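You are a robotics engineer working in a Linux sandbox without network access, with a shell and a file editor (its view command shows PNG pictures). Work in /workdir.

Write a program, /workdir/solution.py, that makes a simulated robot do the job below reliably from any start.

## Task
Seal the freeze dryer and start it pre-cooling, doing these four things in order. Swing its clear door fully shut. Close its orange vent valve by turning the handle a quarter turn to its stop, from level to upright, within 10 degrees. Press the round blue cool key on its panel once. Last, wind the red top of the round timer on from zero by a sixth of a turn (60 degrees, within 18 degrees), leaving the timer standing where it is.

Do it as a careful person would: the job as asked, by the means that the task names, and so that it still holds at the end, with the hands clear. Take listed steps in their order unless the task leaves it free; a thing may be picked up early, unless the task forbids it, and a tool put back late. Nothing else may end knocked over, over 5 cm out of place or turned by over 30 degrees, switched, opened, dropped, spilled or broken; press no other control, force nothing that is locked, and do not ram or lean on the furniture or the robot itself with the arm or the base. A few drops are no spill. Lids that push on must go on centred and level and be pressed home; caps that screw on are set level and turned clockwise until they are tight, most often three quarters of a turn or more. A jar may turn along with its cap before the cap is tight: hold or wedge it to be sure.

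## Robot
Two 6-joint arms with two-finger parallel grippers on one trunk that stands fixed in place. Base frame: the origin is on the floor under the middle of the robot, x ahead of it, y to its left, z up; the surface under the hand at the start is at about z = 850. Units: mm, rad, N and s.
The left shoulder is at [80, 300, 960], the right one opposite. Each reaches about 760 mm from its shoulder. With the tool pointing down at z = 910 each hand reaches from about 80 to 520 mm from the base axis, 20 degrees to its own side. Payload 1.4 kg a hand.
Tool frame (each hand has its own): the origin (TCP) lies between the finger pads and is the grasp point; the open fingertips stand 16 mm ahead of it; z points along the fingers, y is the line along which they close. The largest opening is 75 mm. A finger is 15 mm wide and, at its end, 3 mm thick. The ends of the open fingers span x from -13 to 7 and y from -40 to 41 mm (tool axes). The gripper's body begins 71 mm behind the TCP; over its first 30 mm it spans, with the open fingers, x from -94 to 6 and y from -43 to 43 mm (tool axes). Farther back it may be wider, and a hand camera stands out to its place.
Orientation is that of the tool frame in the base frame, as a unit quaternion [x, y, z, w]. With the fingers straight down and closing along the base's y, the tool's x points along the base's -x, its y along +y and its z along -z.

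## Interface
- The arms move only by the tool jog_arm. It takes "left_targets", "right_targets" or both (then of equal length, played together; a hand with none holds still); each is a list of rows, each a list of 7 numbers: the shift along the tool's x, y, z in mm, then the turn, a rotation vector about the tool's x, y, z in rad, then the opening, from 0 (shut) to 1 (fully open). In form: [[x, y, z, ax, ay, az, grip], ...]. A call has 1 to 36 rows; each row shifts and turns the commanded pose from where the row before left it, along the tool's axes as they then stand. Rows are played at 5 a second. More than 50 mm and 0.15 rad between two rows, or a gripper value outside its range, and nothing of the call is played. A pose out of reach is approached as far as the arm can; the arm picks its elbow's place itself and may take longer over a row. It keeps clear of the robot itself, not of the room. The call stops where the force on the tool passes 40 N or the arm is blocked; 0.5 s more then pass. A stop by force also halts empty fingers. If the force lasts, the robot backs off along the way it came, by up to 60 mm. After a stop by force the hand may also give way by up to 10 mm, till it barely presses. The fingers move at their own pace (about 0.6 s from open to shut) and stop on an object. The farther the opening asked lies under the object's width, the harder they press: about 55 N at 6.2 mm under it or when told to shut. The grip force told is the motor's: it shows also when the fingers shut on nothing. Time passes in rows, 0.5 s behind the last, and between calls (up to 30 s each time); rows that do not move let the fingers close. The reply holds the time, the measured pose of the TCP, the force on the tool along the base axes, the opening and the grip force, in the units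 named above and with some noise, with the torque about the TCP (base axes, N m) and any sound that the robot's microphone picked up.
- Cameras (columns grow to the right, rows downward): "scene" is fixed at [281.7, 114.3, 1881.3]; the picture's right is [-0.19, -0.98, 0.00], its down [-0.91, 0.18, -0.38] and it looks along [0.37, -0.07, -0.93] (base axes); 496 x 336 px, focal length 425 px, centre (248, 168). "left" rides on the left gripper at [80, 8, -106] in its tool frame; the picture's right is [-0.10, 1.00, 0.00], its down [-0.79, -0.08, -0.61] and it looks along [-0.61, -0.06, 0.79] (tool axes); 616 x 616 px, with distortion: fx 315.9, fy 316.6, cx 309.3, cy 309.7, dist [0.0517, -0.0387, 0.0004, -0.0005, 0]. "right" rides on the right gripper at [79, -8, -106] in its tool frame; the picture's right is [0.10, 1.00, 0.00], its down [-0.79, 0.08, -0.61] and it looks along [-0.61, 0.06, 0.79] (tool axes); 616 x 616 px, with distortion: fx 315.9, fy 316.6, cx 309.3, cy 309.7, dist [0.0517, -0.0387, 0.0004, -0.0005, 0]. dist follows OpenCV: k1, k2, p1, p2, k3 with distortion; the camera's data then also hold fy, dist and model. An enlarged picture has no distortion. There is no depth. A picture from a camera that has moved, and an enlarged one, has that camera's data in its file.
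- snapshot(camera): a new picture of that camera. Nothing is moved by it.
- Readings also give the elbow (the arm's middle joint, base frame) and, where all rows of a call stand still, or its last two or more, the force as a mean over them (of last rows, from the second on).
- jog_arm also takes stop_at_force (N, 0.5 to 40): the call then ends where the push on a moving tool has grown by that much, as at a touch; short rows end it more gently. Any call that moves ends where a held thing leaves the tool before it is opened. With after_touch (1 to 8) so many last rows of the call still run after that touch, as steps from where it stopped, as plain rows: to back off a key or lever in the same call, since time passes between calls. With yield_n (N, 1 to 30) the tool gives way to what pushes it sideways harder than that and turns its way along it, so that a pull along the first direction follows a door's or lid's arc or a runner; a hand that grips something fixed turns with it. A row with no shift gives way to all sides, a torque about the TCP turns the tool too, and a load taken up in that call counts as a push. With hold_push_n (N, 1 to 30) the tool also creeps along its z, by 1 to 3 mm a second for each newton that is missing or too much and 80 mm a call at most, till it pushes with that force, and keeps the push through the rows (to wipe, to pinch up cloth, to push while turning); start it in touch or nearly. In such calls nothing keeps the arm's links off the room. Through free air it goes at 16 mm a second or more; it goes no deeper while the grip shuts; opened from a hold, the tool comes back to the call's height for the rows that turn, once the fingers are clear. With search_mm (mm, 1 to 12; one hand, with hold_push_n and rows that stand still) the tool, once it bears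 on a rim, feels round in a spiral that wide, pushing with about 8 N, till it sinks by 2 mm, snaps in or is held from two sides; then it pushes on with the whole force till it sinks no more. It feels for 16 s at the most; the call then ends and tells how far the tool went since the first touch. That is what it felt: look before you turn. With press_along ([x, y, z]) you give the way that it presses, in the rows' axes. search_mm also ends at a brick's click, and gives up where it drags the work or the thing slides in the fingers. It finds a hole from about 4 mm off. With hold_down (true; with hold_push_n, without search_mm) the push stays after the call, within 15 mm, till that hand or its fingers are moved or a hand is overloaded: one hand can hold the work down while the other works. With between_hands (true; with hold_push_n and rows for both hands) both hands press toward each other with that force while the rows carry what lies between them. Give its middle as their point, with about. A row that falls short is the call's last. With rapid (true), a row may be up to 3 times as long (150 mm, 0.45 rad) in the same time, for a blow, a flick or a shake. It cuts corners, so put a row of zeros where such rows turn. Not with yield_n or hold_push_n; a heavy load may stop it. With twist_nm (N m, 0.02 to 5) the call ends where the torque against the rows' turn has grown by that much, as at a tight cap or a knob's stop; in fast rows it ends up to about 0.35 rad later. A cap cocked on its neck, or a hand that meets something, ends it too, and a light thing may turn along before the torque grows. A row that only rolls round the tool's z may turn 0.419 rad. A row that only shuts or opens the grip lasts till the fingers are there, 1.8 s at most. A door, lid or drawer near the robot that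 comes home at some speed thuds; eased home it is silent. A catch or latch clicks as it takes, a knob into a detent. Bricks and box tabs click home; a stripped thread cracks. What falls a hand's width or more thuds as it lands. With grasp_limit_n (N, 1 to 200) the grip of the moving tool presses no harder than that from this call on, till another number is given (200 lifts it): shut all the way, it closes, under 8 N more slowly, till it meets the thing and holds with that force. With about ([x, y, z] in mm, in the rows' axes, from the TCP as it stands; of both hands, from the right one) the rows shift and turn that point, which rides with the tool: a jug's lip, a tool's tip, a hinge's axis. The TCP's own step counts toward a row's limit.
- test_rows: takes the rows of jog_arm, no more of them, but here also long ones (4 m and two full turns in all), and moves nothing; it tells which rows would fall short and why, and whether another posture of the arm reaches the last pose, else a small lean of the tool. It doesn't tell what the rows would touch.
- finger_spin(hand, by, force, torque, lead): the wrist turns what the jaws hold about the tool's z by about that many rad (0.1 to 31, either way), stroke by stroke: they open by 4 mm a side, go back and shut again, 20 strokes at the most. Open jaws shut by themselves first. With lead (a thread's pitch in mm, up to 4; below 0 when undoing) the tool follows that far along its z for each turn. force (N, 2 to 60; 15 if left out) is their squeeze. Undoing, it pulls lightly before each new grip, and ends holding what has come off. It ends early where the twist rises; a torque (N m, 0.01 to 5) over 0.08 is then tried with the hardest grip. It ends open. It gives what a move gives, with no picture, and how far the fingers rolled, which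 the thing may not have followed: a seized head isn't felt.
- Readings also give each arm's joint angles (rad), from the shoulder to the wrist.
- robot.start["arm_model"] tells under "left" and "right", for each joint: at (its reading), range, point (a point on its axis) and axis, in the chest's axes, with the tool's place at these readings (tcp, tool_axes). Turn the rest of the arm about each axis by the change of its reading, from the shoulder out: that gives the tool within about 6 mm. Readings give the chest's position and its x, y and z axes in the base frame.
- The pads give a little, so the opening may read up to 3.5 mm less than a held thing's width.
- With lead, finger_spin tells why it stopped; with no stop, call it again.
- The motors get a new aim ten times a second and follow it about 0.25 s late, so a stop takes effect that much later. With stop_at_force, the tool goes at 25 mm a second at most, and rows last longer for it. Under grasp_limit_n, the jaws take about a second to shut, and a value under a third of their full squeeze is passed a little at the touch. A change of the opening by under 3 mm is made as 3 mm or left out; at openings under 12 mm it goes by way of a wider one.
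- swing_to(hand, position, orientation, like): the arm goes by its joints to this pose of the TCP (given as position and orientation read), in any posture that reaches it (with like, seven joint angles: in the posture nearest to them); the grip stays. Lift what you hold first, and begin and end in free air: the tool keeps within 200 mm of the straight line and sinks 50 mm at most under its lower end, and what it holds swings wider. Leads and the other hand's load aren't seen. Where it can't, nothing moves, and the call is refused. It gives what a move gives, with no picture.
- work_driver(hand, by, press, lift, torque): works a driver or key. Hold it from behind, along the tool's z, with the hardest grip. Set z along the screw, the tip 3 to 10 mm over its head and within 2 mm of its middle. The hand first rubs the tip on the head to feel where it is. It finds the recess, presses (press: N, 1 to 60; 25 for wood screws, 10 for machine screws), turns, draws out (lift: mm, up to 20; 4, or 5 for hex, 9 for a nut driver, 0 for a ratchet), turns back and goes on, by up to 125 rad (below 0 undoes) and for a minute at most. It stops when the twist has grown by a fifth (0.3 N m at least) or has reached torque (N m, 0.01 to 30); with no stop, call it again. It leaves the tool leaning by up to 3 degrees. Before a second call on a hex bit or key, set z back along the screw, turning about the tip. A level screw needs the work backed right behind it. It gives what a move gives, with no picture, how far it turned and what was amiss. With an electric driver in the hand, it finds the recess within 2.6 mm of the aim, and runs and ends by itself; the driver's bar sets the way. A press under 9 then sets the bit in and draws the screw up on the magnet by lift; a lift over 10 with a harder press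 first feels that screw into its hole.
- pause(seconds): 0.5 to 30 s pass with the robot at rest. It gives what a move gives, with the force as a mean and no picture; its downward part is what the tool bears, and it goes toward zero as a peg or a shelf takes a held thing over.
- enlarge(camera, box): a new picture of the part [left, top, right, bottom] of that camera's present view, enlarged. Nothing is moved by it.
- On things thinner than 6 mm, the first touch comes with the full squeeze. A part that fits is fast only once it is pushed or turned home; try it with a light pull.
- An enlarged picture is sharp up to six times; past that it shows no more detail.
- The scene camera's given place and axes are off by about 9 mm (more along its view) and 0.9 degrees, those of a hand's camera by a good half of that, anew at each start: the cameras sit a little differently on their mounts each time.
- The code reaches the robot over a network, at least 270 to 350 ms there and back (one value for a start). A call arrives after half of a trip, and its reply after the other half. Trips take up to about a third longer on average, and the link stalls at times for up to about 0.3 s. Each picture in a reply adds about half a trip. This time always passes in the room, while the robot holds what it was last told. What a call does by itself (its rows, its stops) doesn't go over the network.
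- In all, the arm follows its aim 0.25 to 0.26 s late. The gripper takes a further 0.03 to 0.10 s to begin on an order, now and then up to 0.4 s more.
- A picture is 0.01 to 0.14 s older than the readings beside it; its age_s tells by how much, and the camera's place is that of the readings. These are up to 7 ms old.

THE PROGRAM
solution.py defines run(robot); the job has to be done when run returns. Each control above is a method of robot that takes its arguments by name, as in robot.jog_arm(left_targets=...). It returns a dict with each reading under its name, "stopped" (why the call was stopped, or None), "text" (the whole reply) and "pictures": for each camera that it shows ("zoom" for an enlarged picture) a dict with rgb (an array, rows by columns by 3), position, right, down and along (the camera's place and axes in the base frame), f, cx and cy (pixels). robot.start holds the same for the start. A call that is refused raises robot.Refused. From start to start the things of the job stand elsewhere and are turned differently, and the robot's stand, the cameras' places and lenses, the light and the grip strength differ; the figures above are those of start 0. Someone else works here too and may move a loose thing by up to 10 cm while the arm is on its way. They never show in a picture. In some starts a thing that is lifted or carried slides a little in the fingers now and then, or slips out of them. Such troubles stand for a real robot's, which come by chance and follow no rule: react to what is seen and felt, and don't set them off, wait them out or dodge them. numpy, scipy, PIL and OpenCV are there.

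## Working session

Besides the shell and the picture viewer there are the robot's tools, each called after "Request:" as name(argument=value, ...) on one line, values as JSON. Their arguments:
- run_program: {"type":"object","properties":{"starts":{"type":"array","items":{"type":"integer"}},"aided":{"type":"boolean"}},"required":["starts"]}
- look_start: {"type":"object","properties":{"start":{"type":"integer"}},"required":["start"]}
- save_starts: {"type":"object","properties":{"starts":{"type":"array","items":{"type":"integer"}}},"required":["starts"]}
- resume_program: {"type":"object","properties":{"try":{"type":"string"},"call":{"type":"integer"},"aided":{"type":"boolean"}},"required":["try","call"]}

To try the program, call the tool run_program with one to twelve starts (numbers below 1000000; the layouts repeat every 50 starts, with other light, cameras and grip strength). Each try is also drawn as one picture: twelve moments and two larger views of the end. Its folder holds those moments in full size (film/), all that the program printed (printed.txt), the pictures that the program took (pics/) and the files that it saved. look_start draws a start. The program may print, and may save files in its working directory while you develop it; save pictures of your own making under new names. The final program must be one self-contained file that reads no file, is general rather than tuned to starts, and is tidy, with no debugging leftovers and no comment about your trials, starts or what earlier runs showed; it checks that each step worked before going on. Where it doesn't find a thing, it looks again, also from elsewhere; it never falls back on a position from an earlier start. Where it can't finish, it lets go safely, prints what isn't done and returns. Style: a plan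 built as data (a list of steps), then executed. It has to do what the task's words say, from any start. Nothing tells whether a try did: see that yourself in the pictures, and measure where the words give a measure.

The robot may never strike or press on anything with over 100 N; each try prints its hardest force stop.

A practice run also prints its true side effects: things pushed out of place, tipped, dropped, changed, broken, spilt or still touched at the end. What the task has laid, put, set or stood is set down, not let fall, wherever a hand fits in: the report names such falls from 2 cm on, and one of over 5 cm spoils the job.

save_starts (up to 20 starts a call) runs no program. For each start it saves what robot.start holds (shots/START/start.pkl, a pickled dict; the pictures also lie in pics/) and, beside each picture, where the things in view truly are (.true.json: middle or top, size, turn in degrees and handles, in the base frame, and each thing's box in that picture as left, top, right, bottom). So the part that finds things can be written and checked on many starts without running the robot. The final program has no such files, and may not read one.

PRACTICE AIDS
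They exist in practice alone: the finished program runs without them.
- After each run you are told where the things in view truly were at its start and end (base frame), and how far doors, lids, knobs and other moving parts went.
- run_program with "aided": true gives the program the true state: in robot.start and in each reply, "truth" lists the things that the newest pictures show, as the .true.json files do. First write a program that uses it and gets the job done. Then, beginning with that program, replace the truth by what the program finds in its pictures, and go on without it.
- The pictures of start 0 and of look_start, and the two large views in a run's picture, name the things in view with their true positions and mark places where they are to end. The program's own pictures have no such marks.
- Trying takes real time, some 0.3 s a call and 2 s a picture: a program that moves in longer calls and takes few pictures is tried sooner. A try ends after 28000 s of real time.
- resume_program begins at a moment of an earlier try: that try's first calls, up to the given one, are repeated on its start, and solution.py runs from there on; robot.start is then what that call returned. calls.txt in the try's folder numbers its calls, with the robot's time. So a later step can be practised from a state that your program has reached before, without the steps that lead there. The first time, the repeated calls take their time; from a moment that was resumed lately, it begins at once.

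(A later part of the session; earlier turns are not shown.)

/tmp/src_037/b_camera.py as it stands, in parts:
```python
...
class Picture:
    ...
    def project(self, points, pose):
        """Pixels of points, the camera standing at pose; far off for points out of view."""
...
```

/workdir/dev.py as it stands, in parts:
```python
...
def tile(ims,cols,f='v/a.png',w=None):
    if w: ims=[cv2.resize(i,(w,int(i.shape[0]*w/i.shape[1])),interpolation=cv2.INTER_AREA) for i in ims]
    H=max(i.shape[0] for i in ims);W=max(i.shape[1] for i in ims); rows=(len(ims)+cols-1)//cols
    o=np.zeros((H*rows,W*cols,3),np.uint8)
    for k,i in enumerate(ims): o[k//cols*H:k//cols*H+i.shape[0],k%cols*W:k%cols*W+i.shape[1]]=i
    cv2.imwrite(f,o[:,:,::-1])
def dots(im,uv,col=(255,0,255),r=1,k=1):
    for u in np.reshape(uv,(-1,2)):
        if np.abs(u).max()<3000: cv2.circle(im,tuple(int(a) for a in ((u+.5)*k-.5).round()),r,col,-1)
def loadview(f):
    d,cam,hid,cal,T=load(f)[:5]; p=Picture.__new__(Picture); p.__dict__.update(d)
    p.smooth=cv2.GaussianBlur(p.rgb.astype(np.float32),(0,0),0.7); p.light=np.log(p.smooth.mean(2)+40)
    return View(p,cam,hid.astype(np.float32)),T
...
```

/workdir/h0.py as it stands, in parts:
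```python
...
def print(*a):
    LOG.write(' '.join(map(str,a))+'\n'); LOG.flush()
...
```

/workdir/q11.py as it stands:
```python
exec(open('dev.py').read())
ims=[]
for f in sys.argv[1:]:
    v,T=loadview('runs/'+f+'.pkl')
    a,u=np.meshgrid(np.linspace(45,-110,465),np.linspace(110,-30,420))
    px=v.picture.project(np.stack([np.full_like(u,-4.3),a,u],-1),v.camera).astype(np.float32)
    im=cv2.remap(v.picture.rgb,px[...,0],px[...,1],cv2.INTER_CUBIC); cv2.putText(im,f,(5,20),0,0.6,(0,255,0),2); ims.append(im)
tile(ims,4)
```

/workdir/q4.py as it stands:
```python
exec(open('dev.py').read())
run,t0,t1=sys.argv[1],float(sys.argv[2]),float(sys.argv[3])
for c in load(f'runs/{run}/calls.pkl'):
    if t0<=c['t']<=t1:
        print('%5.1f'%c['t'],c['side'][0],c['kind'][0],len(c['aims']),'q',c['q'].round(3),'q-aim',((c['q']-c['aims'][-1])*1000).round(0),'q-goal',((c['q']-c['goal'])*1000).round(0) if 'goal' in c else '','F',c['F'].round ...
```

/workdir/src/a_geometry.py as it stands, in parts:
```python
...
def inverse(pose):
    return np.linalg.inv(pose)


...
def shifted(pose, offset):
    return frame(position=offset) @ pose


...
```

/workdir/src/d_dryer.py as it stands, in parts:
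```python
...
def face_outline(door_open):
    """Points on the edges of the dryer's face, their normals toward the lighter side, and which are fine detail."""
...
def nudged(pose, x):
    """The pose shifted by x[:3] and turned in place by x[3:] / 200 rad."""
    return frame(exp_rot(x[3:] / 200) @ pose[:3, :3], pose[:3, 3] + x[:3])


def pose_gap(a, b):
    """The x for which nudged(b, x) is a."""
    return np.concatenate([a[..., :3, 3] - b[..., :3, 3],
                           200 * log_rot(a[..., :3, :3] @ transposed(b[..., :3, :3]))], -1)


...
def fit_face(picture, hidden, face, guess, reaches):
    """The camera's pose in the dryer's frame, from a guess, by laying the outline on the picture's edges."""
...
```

```bash
cd /workdir && python3 - <<'E'
exec(open('dev.py').read())
ims=[]
for f in ['045_start78/v12','045_start78/v13']:
    v,T=loadview('runs/'+f+'.pkl'); face=face_outline(False); im=cv2.resize(v.picture.rgb,None,fx=1.5,fy=1.5)
    dots(im,v.picture.project(face.points,v.camera),k=1.5); ims.append(im)
    g=nudged(v.camera,-np.array([6.3,6.4,4.5,3.2,2.6,-6.3])) if '13' in f else v.camera
    for R,p in [((10,6,4,2.5,2),g),((6,4,2.5,2),g),((4,2.5,2),g)]+[((20,14,9,6,4,2.5,2),shifted(g,(0,y,z))) for y,z in product((0,-16,16),repeat=2)]:
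        s=fit_face(v.picture,v.hidden,face,p,R); print(s and (s.hits,round(s.share,2),pose_gap(s.camera,g).round(1),np.sqrt(np.diag(inverse(s.weight.T@s.weight))).round(1)))
tile(ims,2)
E
for s in 21 71 70 67 62 65 63 54 55; do echo == $s; awk '/key_touch/{p=1} p{print} /poke/{p=0}' runs/045_start$s/log.txt | grep "look\|key_t" | cut -c1-80; done
```

```text
(129, np.float64(0.64), array([-0.1, -0. , -0.1, -0.1, -0.1,  0.1]), array([1.8, 0.9, 2.2, 1.3, 1.3, 1.4]))
(131, np.float64(0.65), array([-0.1, -0. , -0.1, -0. , -0. ,  0.1]), array([1.7, 0.9, 2.1, 1.3, 1.3, 1.3]))
(129, np.float64(0.64), array([-0.1, -0. , -0. ,  0. , -0. ,  0.1]), array([1.7, 0.9, 2.1, 1.3, 1.3, 1.3]))
(117, np.float64(0.58), array([ -1.5, -10.7,  -3.6,  -3.4,  -2.5,   4.6]), array([3.4, 1.2, 2.1, 1.5, 1.5, 2.2]))
(118, np.float64(0.59), array([ -1.4, -10.7,  -3.6,  -3.5,  -2.5,   4.5]), array([3.4, 1.2, 2.1, 1.5, 1.4, 2.2]))
(119, np.float64(0.59), array([ -1.5, -10.5,  -3.2,  -3. ,  -2.3,   4.5]), array([3.2, 1.2, 2.1, 1.5, 1.4, 2.1]))
(115, np.float64(0.57), array([ -1.5, -10.6,  -3.5,  -3.3,  -2.5,   4.5]), array([3.4, 1.2, 2. , 1.4, 1.5, 2.3]))
(120, np.float64(0.6), array([ -1.2, -10.7,  -3.5,  -3.3,  -2.5,   4.4]), array([3.3, 1.2, 2.1, 1.4, 1.4, 2.2]))
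(113, np.float64(0.56), array([ -1.8, -10.5,  -3.7,  -3.4,  -2.5,   4.7]), array([3.5, 1.2, 2.1, 1.5, 1.5, 2.3]))
(104, np.float64(0.51), array([ 10.4,  17. ,   4.1,   3.6,   1.1, -11.5]), array([1.7, 1.4, 2.7, 2.2, 1.2, 1.3]))
(107, np.float64(0.53), array([ 10.5,  17.1,   4.3,   3.7,   1.3, -11.6]), array([1.7, 1.4, 2.5, 2.1, 1.2, 1.2]))
(106, np.float64(0.52), array([ 10.6,  17.1,   4.4,   3.8,   1.2, -11.6]), array([1.9, 1.4, 2.7, 2.2, 1.2, 1.4]))
(104, np.float64(0.53), array([ 0.7, -3.8,  0.3, -0.7,  1.2,  0.2]), array([1.9, 1.2, 1.9, 1.4, 1.4, 1.5]))
(112, np.float64(0.57), array([ 2.7, -4.7,  0.8, -0.3,  0.5, -0.8]), array([2.2, 1.4, 1.7, 1.4, 1.4, 1.4]))
(105, np.float64(0.54), array([ 4.2, -2.6,  1.7,  0.4,  1.1, -2.5]), array([2.7, 1.8, 1.9, 1.7, 1.9, 1.6]))
(107, np.float64(0.55), array([ 1.4, -4.1,  0.6, -0.5,  1.3, -0.3]), array([2.3, 1.3, 2. , 1.4, 1.4, 1.6]))
(113, np.float64(0.58), array([ 2.7, -4.7,  0.7, -0.3,  0.4, -0.8]), array([2.2, 1.4, 1.7, 1.4, 1.3, 1.4]))
(57, np.float64(0.31), array([ 3.1, -5.1, 14.5, -1.4, -0.3, -1. ]), array([2.3, 1.3, 3.6, 2.4, 1.7, 1.6]))
(109, np.float64(0.56), array([ 2.7, -4.7,  0.7, -0.3,  0.3, -0.8]), array([2.2, 1.5, 1.7, 1.4, 1.3, 1.5]))
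(114, np.float64(0.59), array([ 2.9, -4.8,  0.8, -0.3,  0.4, -0.9]), array([2.2, 1.4, 1.7, 1.4, 1.3, 1.4]))
(39, np.float64(0.21), array([ -0. , -12.1,  47. ,  33.8,  13.8,   3.3]), array([2.8, 2. , 3.4, 3.1, 1.6, 1.9]))
(118, np.float64(0.61), array([ 6.4,  6.4,  4.6,  3.2,  2.7, -6.4]), array([1.6, 1.1, 2. , 1.4, 1.1, 1.3]))
(118, np.float64(0.61), array([ 6.4,  6.4,  4.5,  3.2,  2.6, -6.4]), array([1.6, 1.1, 2. , 1.4, 1.1, 1.3]))
(117, np.float64(0.6), array([ 6.3,  6.4,  4.6,  3.2,  2.6, -6.4]), array([1.6, 1.1, 2.1, 1.5, 1.1, 1.3]))
== 21
  142 key_touch (left 0 [-25.1   3.2   2.1]) 8.4s
  172 look v09 l 161 0.88 moved [ 1.6  0.2 -0.9  0.6  0.   1.8] D [ 749.6   14.1
  180 look v10 l 135 0.82 moved [-1.6 -4.  -0.2 -0.4 -0.1  0.2] D [ 751.    17.4
  187 look v11 l 108 0.76 moved [-0.8 -2.2 -0.5  0.1 -0.1  2. ] D [ 751.1   17.8
== 71
  140 key_touch (left 0 [-25.1   3.2   2.1]) 8.3s
  171 look v09 l 164 0.91 moved [0.4 1.4 1.  0.6 0.8 2.1] D [ 751.9   15.7 1061.
  178 look v10 l 130 0.83 moved [-2.2 -3.6  0.3 -0.2  1.   0.9] D [ 753.4   18.2
  184 look v11 l 104 0.78 moved [-1.9 -2.5 -0.  -0.1  0.6  2.6] D [ 753.6   18.5
== 70
  162 key_touch (right 0 [-24.6  -9.2  -2.3]) 1.1s
  174 look v10 r 165 0.78 moved [ 0.3 -1.3  1.4 -0.2 -1.4  1.4] D [ 801.4  -30.1
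  182 look v11 r 131 0.73 moved [-1.6  3.8  0.5  0.   0.5  0.1] D [ 803.   -32.2
  189 look v12 r 115 0.67 moved [ 0.1  1.5 -0.1 -0.5 -0.   0.1] D [ 802.7  -32.3
== 67
  154 key_touch (right 75.0 [-34.2 -12.2  31.2]) 1.7s
  164 look v09 r 166 0.84 moved [ 1.2  1.5  0.4 -0.7  1.2  1.1] D [ 800.7  -30.7
  173 look v10 r 154 0.85 moved [-1.3  3.5  0.7  0.2  1.5  1.2] D [ 802.3  -33.2
  180 look v11 r 141 0.81 moved [ 1.2  2.1 -0.9 -0.5 -0.2  0.4] D [ 802.5  -34.4
== 62
  151 key_touch (right 75.0 [-32.4  -8.8  34.4]) 1.1s
  161 look v09 r 165 0.80 moved [-0.4 -4.9 -0.4 -1.1 -0.5  1.2] D [ 803.1  -31. 
  170 look v10 r 148 0.78 moved [-2.1  1.   0.6  0.7  0.5  1.9] D [ 804.   -33.1
  177 look v11 r 117 0.65 moved [-3.2  0.7  1.4 -0.6  3.7  1.3] D [ 806.2  -34. 
  202 key_touch (right 75.0 [-34.5  -7.3  33.1]) 1.1s
  211 look v14 r 166 0.80 moved [ 0.  -4.9 -0.6 -0.2 -1.4  1.6] D [ 804.4  -32.9
  220 look v15 r 147 0.77 moved [-1.1  0.8 -0.7 -0.6 -0.3  0.9] D [ 804.7  -33.5
  227 look v16 r 140 0.80 moved [-0.5 -0.5  0.4  0.7  0.4  1.1] D [ 804.8  -33.5
== 65
  216 key_touch (right 0 [-25.1  -3.2   2. ]) 4.6s
  230 look v14 r 150 0.83 moved [ 0.7 -0.1 -1.8 -0.1  0.   1.4] D [ 751.5  -30.1
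  238 look v15 r 104 0.67 moved [-0.4  2.2 -1.5 -0.4 -0.4  1.8] D [ 751.9  -31.4
  245 look v16 r 93 0.67 moved [ 0.5  1.3 -1.5 -0.9 -0.8  1.3] D [ 751.8  -31.8 
== 63
  325 key_touch (right 75.0 [-34.2  -8.6  33.1]) 1.7s
  335 look v18 r 174 0.84 moved [ 0.9 -1.6  0.5 -0.1  1.3 -0.6] D [ 800.8  -28. 
  344 look v19 r 155 0.83 moved [-1.   3.2  1.5  1.1  2.2  0. ] D [ 802.3  -30.1
  351 look v20 r 134 0.78 moved [ 0.6  1.6  1.   0.5  1.7 -0.2] D [ 802.5  -30.5
== 54
  146 key_touch (right 0 [-25.2  -2.3   1.1]) 7.1s
  162 look v10 r 146 0.80 moved [ 1.1 -2.7 -1.2 -0.2  0.1  1.1] D [ 747.2  -26.1
  170 look v11 r 120 0.75 moved [-0.4  2.5 -1.1  0.1 -0.1  1.2] D [ 748.2  -28.3
  177 look v12 r 96 0.69 moved [ 0.7  0.9 -1.3 -0.5 -0.2  0.7] D [ 748.4  -29.  
== 55
  134 key_touch (left 0 [-25.2   2.2   1. ]) 4.7s
  160 look v08 l 145 0.78 moved [ 2.  -1.6 -1.5  1.1 -0.1  3.2] D [ 751.6   67. 
  167 look v09 l 129 0.77 moved [-1.8 -5.5 -0.9 -0.2 -0.1  1.7] D [ 752.5   69.9
  173 look v10 l 107 0.74 moved [-0.3 -2.6 -0.7  0.  -0.2  1.1] D [ 752.5   70.8
```

View /workdir/v/a.png

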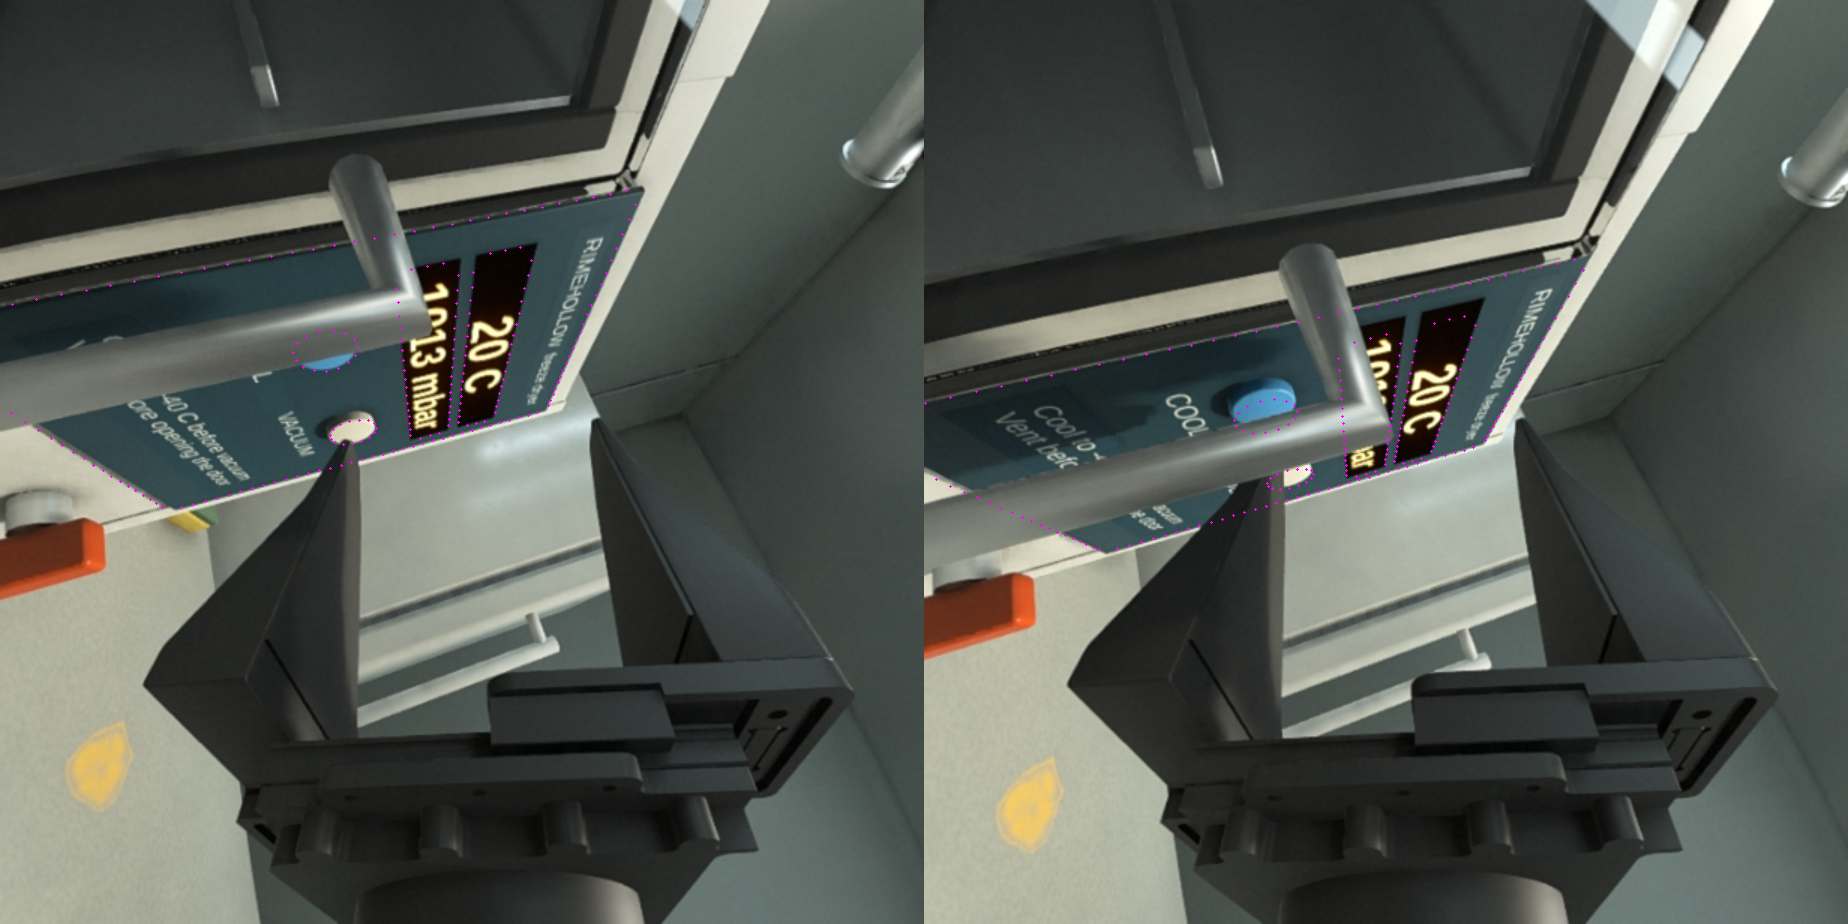

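```bash
cd /workdir && awk '/key_touch/{p=1} p{print} /== press/{p=0}' runs/045_start62/log.txt | cut -c1-220; python3 q4.py 045_start62 180 190; python3 q4.py 045_start62 230 240; python3 q11.py 045_start62/v11 045_start62/v12 045_start62/v13 045_start62/v14 045_start62/v17
```

```text
  151 key_touch (right 75.0 [-32.4  -8.8  34.4]) 1.1s
  161 travel r [-106.9   -9.4   31.9] F [-3.3 -2.3  1.4] gap 74.5 bend 1.39  err [ 0.5 -0.7 -2.5 -1.9  0.9  0.5]
  161 look v09 r 165 0.80 moved [-0.4 -4.9 -0.4 -1.1 -0.5  1.2] D [ 803.1  -31.  1061.7] [ 0.   0.2 -0.1  0.9 -0.2  0.4]
  170 settle r [-67.9  -8.4  33.5] F [-6.8 -3.6 -1.2] gap 74.5 bend 1.09  err [-0.5  0.3 -0.9 -0.7  0.1 -0.4]
  170 look v10 r 148 0.78 moved [-2.1  1.   0.6  0.7  0.5  1.9] D [ 804.   -33.1 1061.3] [ 0.   0.3 -0.4  1.2  0.2  0.6]
  177 settle r [-48.3  -9.4  35. ] F [-8.9 -3.3 -0.4] gap 74.5 bend 0.91  err [-1.  -0.7  0.6 -0.3  0.   0. ]
  177 look v11 r 117 0.65 moved [-3.2  0.7  1.4 -0.6  3.7  1.3] D [ 806.2  -34.  1058.8] [-0.   0.8 -0.6  1.2  0.4  0.6]
  182 settle r [-44.4  -7.7  33.5] F [-15.2  -7.   -0.1] gap 74.5 bend 0.85  err [ 0.   1.1 -0.9  0.5  0.8  0.9]
  186 poke r [-59.6  -9.3  34.1] F [8.3 3.5 0.7] gap 74.5 bend 1.01  [-32.4  -8.8  34.4]
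  192 back_off r [-121.6   -4.3   21.1] F [ 6.6  3.  -1.3] gap 74.5 bend 1.46 
  197 travel r [-169.5 -110.2  -17.6] F [-1.   0.2 -2.2] gap 74.5 bend 1.39  err [ 0.5 -0.2  2.4 -0.5 -0.3  0.1]
  197 look v12 r 205 0.91 moved [ 0.3  1.5 -2.5  0.9 -1.2  0. ] D [ 804.9  -33.7 1060.5] [-0.   0.5 -0.4  1.1  0.2  0.6]
  197 display_width 0.43 
  202 travel r [-170.2 -110.4  -18. ] F [4.3 2.6 1. ] gap 74.5 bend 1.39  err [-0.2 -0.4  2.   0.2 -1.  -0.3]
  202 look v13 r 207 0.92 moved [-0.1  0.6 -1.6  0.3 -0.5  0.1] D [ 804.9  -33.8 1060.7] [-0.   0.5 -0.4  1.1  0.2  0.6]
  202 display_width 0.45 
  202 key_touch (right 75.0 [-34.5  -7.3  33.1]) 1.1s
  211 travel r [-108.9   -8.    32.7] F [-5.4 -3.8  1. ] gap 74.5 bend 1.36  err [ 0.6 -0.7 -0.4  0.4 -0.2 -0.6]
  211 look v14 r 166 0.80 moved [ 0.  -4.9 -0.6 -0.2 -1.4  1.6] D [ 804.4  -32.9 1060.9] [-0.   0.4 -0.1  0.8  0.1  0.5]
  220 settle r [-70.   -7.   32.9] F [-7.  -3.4  0.4] gap 74.5 bend 1.07  err [-0.5  0.3 -0.2  0.3 -0.4 -0.4]
  220 look v15 r 147 0.77 moved [-1.1  0.8 -0.7 -0.6 -0.3  0.9] D [ 804.7  -33.5 1060.6] [-0.   0.5 -0.3  1.   0.1  0.5]
  227 settle r [-49.6  -8.4  33.1] F [-7.8 -3.2 -0.5] gap 74.5 bend 0.88  err [-0.1 -1.1 -0.   0.4  0.2  0.1]
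  227 look v16 r 140 0.80 moved [-0.5 -0.5  0.4  0.7  0.4  1.1] D [ 804.8  -33.5 1060.6] [-0.   0.5 -0.3  1.   0.2  0.5]
  232 settle r [-47.1  -7.4  32.7] F [-8.1 -3.4  0.5] gap 74.5 bend 0.85  err [-0.6 -0.1 -0.5  0.6 -0.2 -0.1]
  232 !! play Unfinished('the right arm was stopped: stopped in row 6 (right hand): the force on the tool passed its limit at 40 N (the readings are from after the stop); the commanded pose is now the measured one')
  232 !! poke Unfinished('the right arm was stopped: stopped in row 6 (right hand): the force on the tool passed its limit at 40 N (the readings are from after the stop); the commanded pose is now the measured one')
  243 back_off r [-116.1   -2.5    9.1] F [-0.2 -0.5 -0.2] gap 74.5 bend 1.41 
  248 travel r [-167.7 -109.4  -15.3] F [8.2 3.3 0.5] gap 74.5 bend 1.38  err [ 2.3  0.6  4.7  1.8 -1.9  0.2]
  248 look v17 r 214 0.95 moved [-0.5  2.  -1.8  0.5 -0.6 -0.3] D [ 804.7  -33.6 1060.9] [-0.   0.4 -0.1  0.9  0.1  0.5]
  248 display_width 0.85 
  248 == press the cool key True (0.0 -0.0 -0.0 0.0 (542.0 -46.0) 58.0)
182.4 r f 6 q [ 0.4   1.1   0.85 -0.63  2.    1.46] q-aim [  4. -18.  15.  -7.   2.  -8.] q-goal [ 1.  1. -2.  6. -3.  5.] F [-15.  -7.  -0.] 
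184.5 r p 6 q [ 0.39  1.19  0.66 -0.51  2.03  1.46] q-aim [ 12. -42.  47.   2.  38.  -9.] q-goal  F [-28.  -8.  -1.] heard: click
186.2 r p 4 q [ 0.41  1.01  1.01 -0.69  2.05  1.46] q-aim [-2. 15. -7.  8. -3.  1.] q-goal  F [8. 3. 1.] 
232.2 r f 4 q [ 0.41  1.13  0.85 -0.73  2.08  1.41] q-aim [  3. -21.  22. -17.   7.  -2.] q-goal [ 1. -2.  7. -6.  2.  2.] F [-8. -3.  0.] 
236.3 r p 4 q [ 0.43  1.07  0.97 -0.79  2.12  1.4 ] q-aim [-14.  13.   2.  13. -27.   9.] q-goal  F [14.  7. -2.] stops so far: 1, the hardest at 40 N
```

View /workdir/v/a.png

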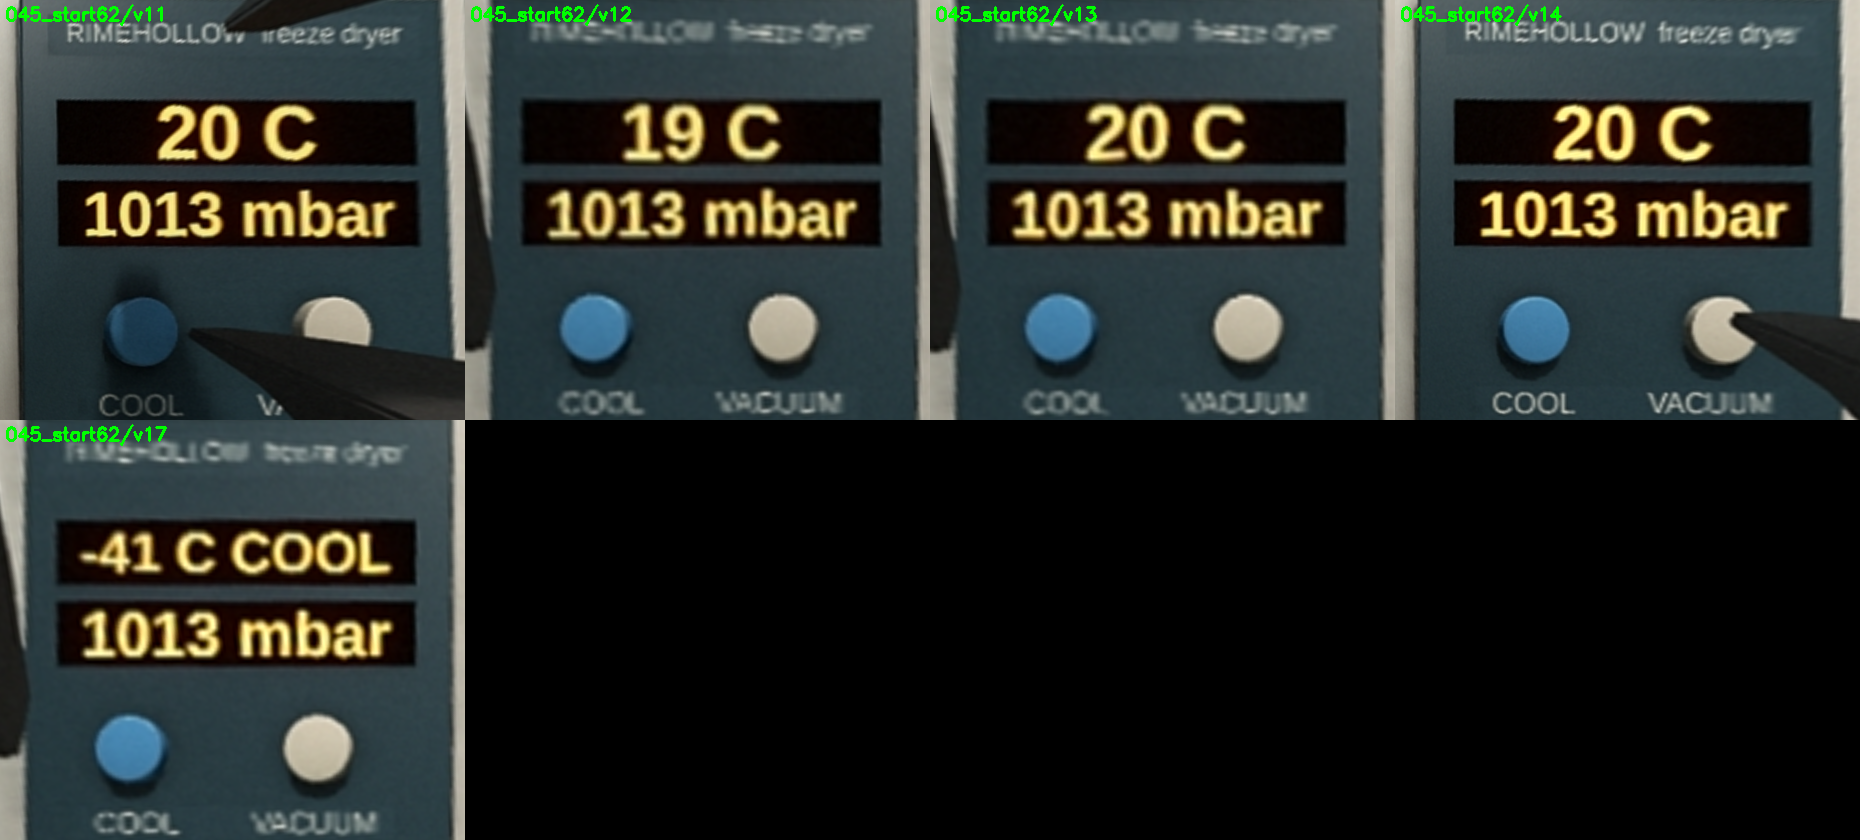

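```bash
cd /workdir; ls; wc -l src/*.py; cat mk.sh; cat src/a_geometry.py
```

```text
an1.py
an2.py
an3.py
an4.py
an5.py
an6.py
ba.pkl
ba.py
ba2.pkl
ba2.py
ba3.pkl
ba3.py
ba4.py
ba5.py
ba6.py
cam0.py
dev.py
e1.py
e2.py
e3.py
e4.py
e5.py
e6.py
e7.py
e8.py
e9.py
fit0.py
h0.py
h1.py
keytest.py
keytest_factorial.py
kt.py
kt2.py
lib0.py
log.txt
mk.sh
mont.py
pics
probe.py
probe2.py
q1.py
q10.py
q11.py
q12.py
q13.py
q14.py
q15.py
q16.py
q17.py
q18.py
q19.py
q2.py
q20.py
q21.py
q22.py
q23.py
q24.py
q25.py
q26.py
q27.py
q28.py
q29.py
q3.py
q30.py
q31.py
q32.py
q33.py
q4.py
q5.py
q6.py
q7.py
q8.py
q9.py
r1.py
r10.py
r11.py
r12.py
r13.py
r2.py
r3.py
r4.py
r5.py
r6.py
r7.py
r8.py
r9.py
runs
shots
sight.pkl
solution.py
src
start0
tab.py
trace.py
tv.pkl
v
zz.py
  205 src/a_geometry.py
   72 src/b_camera.py
   72 src/c_hand_shape.py
  175 src/d_dryer.py
   99 src/d_timer.py
   60 src/e_room.py
  326 src/f_arm.py
  136 src/g_planning.py
  344 src/h_job.py
 1489 total
#!/bin/bash
cd /workdir; if [ "$1" = final ]; then cat src/[a-y]_*.py > solution.py; else cat src/[a-y]_*.py trace.py > solution.py; fi
"""Seal the freeze dryer, start it pre-cooling and wind the timer.

Each arm is first calibrated against the dryer's panel with its own camera. All
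planning is then done in true places, and turned into motor poses at the end.
Lengths are in mm; angles are in degrees unless a name says otherwise.
"""
from collections import namedtuple
from itertools import product

import cv2
import numpy as np
from scipy.ndimage import map_coordinates
from scipy.optimize import least_squares
from scipy.spatial.transform import Rotation

X, Y, Z = np.eye(3)

STANDOFF = 75.0         # from where a hand closes in on a thing
VALVE_STANDOFF = 45.0
TIGHT = 3.0             # less clearance than this means a touch
VALVE_SQUEEZE = 14      # N
VALVE_OVERTURN = 6      # how far the hand turns on past upright, to take up the play
VALVE_TOLERANCE = 5
KEY_STROKE = 1.5        # how far a fingertip goes on from touching the key
KEY_FORCE = 20.0        # N with which it ends up pressing
NUDGE = 22.0            # how far the timer is slid if it stands in the valve's way
TIMER_SQUEEZE = 28      # N
WIND_PRESS = 10.0       # N downward, which keeps the timer's foot from turning along
WIND_AIM = 62.0         # a sixth of a turn, and a little for what runs down meanwhile
WIND_TOLERANCE = 7
FOOT_SLIP = 3.0         # by how much the timer's foot turns along in a stroke, where that cannot be seen
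REACH_TIME = 50.0       # s that a winding stroke takes, with the reach for it
RUN_DOWN = 0.1          # degrees a second: the timer makes one turn an hour


class Unfinished(Exception):
    """A step cannot be carried out."""


# ---------------------------------------------------------------- geometry

def unit(v):
    return v / np.linalg.norm(v, axis=-1, keepdims=True)


def spin(axis, rad):
    """Rotation matrix about a unit axis, or a stack of them for an array of angles."""
    k = np.array([[0, -axis[2], axis[1]], [axis[2], 0, -axis[0]], [-axis[1], axis[0], 0]])
    rad = np.asarray(rad, float)[..., None, None]
    return np.eye(3) + np.sin(rad) * k + (1 - np.cos(rad)) * (k @ k)


def turn(axis, degrees):
    return spin(axis, np.radians(degrees))


def exp_rot(vector):
    return Rotation.from_rotvec(vector).as_matrix()


def log_rot(matrix):
    return Rotation.from_matrix(matrix).as_rotvec()


def frame(rotation=np.eye(3), position=(0, 0, 0)):
    """Homogeneous pose, or a stack of them."""
    shape = np.broadcast_shapes(np.shape(rotation)[:-2], np.shape(position)[:-1])
    pose = np.zeros(shape + (4, 4))
    pose[..., :3, :3], pose[..., :3, 3], pose[..., 3, 3] = rotation, position, 1
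    return pose


def inverse(pose):
    return np.linalg.inv(pose)


def transposed(matrix):
    return np.swapaxes(matrix, -1, -2)


def place(pose, points):
    """Points of a frame, in the frame that the pose is given in."""
    return np.asarray(points, float) @ pose[:3, :3].T + pose[:3, 3]


def shifted(pose, offset):
    return frame(position=offset) @ pose


def backed(pose, distance):
    """The pose drawn back along its own z."""
    return pose @ frame(position=-np.asarray(distance, float)[..., None] * Z)


def attitude(yaw, pitch, roll=0):
    """Tool axes: heading to the left, dip under level, and roll from camera-below."""
    return turn(Z, yaw) @ turn(Y, np.add(pitch, 90)) @ turn(Z, roll)


def angle_about(axis, a, b):
    """Angle in rad about an axis that takes direction a to direction b."""
    return np.arctan2(np.cross(a, b) @ axis, (a * b).sum(-1) - (a @ axis) * (b @ axis))


def wrapped(degrees, period=360):
    return (degrees + period / 2) % period - period / 2


def ring(radius, height, angles=range(0, 360, 5)):
    """Points on a level circle about the z axis."""
    return turn(Z, angles) @ (radius, 0, height)


def box_corners(low, high):
    return np.array(list(product(*zip(low, high))), float)


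def between(a, b, step_mm, step_rad):
    """Poses along the straight way from a to b, without a."""
    shift, rotation = b[:3, 3] - a[:3, 3], log_rot(a[:3, :3].T @ b[:3, :3])
    count = int(max(1, np.ceil(np.linalg.norm(shift) / step_mm), np.ceil(np.linalg.norm(rotation) / step_rad)))
    share = np.arange(1, count + 1)[:, None] / count
    return frame(a[:3, :3] @ exp_rot(share * rotation), a[:3, 3] + share * shift)


def eased(rows):
    """Shares of a way after each row, for a way of so many rows at full speed that starts and ends softly."""
    ramp = int(np.clip(2 + rows / 2, 2, 8))
    ticks = np.arange(int(np.ceil(rows)) + ramp) + 0.5
    speed = np.sin(np.pi / 2 * np.minimum(np.minimum(ticks, ticks[::-1]) / ramp, 1)) ** 2
    return np.cumsum(speed) / speed.sum()


class Kinematics:
    """One arm: a swivel, three parallel pitch joints, a wrist yaw and a roll."""

    JOINTS = [0, 1, 3, 4, 5, 6]

    def __init__(self, start, side):
        model = start["arm_model"][side]
        chest = frame(np.transpose(start["chest axes"]), start["chest position"])
        self.at = np.array(model["at"])[self.JOINTS]
        self.low, self.high = np.array(model["range"])[self.JOINTS].T
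        self.points = place(chest, model["point"])[self.JOINTS]
        self.axes = unit(np.array(model["axis"])[self.JOINTS]) @ chest[:3, :3].T
        self.tool = chest @ frame(exp_rot(log_rot(np.transpose(model["tool_axes"]))), model["tcp"])
        along = (self.points[4] - self.points[5]) @ self.axes[5]
        self.wrist = self.points[5] + along * self.axes[5]

    def links(self, q):
        """The motion of each link from the model's own posture."""
        motion, links = np.eye(4), []
        for j, (point, axis) in enumerate(zip(self.points, self.axes)):
            rotation = spin(axis, q[..., j] - self.at[j])
            motion = motion @ frame(rotation, point - rotation @ point)
            links.append(motion)
        return links

    def forward(self, q):
        return self.links(q)[-1] @ self.tool

    def jacobian(self, q, point=(0, 0, 0)):
        """How a point of the tool moves, in m / rad, and how the tool turns: a column for each joint."""
        links = np.stack(self.links(q), -3)
        axes, pivots = ((links[..., :3, :3] @ vectors[..., None])[..., 0] for vectors in (self.axes, self.points))
        tool = links[..., -1:, :, :] @ self.tool
        arms = (tool[..., :3, :3] @ np.asarray(point, float)[..., None, :, None])[..., 0] + tool[..., :3, 3]
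        return transposed(np.concatenate([np.cross(axes, arms - pivots - links[..., :3, 3]) / 1000, axes], -1))

    def true_joints(self, q, offsets):
        """The joints' true angles at these readings.

        Each joint is off by its own amount. The shift that this would give the tool in the starting posture is
        taken out again, but to first order only: near full stretch the tool falls short by the rest.
        """
        shift = np.r_[(self.tool - self.forward(self.at + offsets))[:3, 3] / 1000, 0, 0, 0]
        jacobian = self.jacobian(q + offsets)
        return q + offsets + transposed(jacobian) @ inverse(jacobian @ transposed(jacobian) + 1e-4 * np.eye(6)) @ shift

    def solve(self, pose):
        """Joint angles, elbow up, for a pose or a stack of poses; NaN out of reach."""
        base, shoulder, elbow, pitch = self.points[:4]
        up, normal, _, _, yaw_axis, roll_axis = self.axes
        motion = pose @ inverse(self.tool)
        wrist = motion[..., :3, :3] @ self.wrist + motion[..., :3, 3]
        swivel = angle_about(up, self.wrist - base, wrist - base)
        undo = spin(up, -swivel)
        rest = undo @ motion[..., :3, :3]
        wrist = base + np.einsum("...ij,...j->...i", undo, wrist - base)
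        pointing = rest @ roll_axis
        sense = np.sign(normal @ np.cross(yaw_axis, roll_axis))
        yaw = sense * (np.arcsin(np.clip(pointing @ normal, -1, 1)) - np.arcsin(roll_axis @ normal))
        dip = angle_about(normal, spin(yaw_axis, yaw) @ roll_axis, pointing)
        unrolled = spin(normal, dip) @ spin(yaw_axis, yaw)
        roll = angle_about(roll_axis, yaw_axis, transposed(unrolled) @ rest @ yaw_axis)
        span = wrist - spin(normal, dip) @ (self.wrist - pitch) - shoulder
        upper, fore = elbow - shoulder, pitch - elbow
        with np.errstate(invalid="ignore"):
            bend = np.arccos(((span ** 2).sum(-1) - upper @ upper - fore @ fore)
                             / (2 * np.linalg.norm(upper) * np.linalg.norm(fore)))
        bend = bend - angle_about(normal, upper, fore)
        lift = angle_about(normal, upper + spin(normal, bend) @ fore, span)
        q = self.at + np.stack([swivel, lift, bend, dip - lift - bend, yaw, roll], -1)
        middle = (self.low + self.high) / 2
        return middle + wrapped(q - middle, 2 * np.pi)
```

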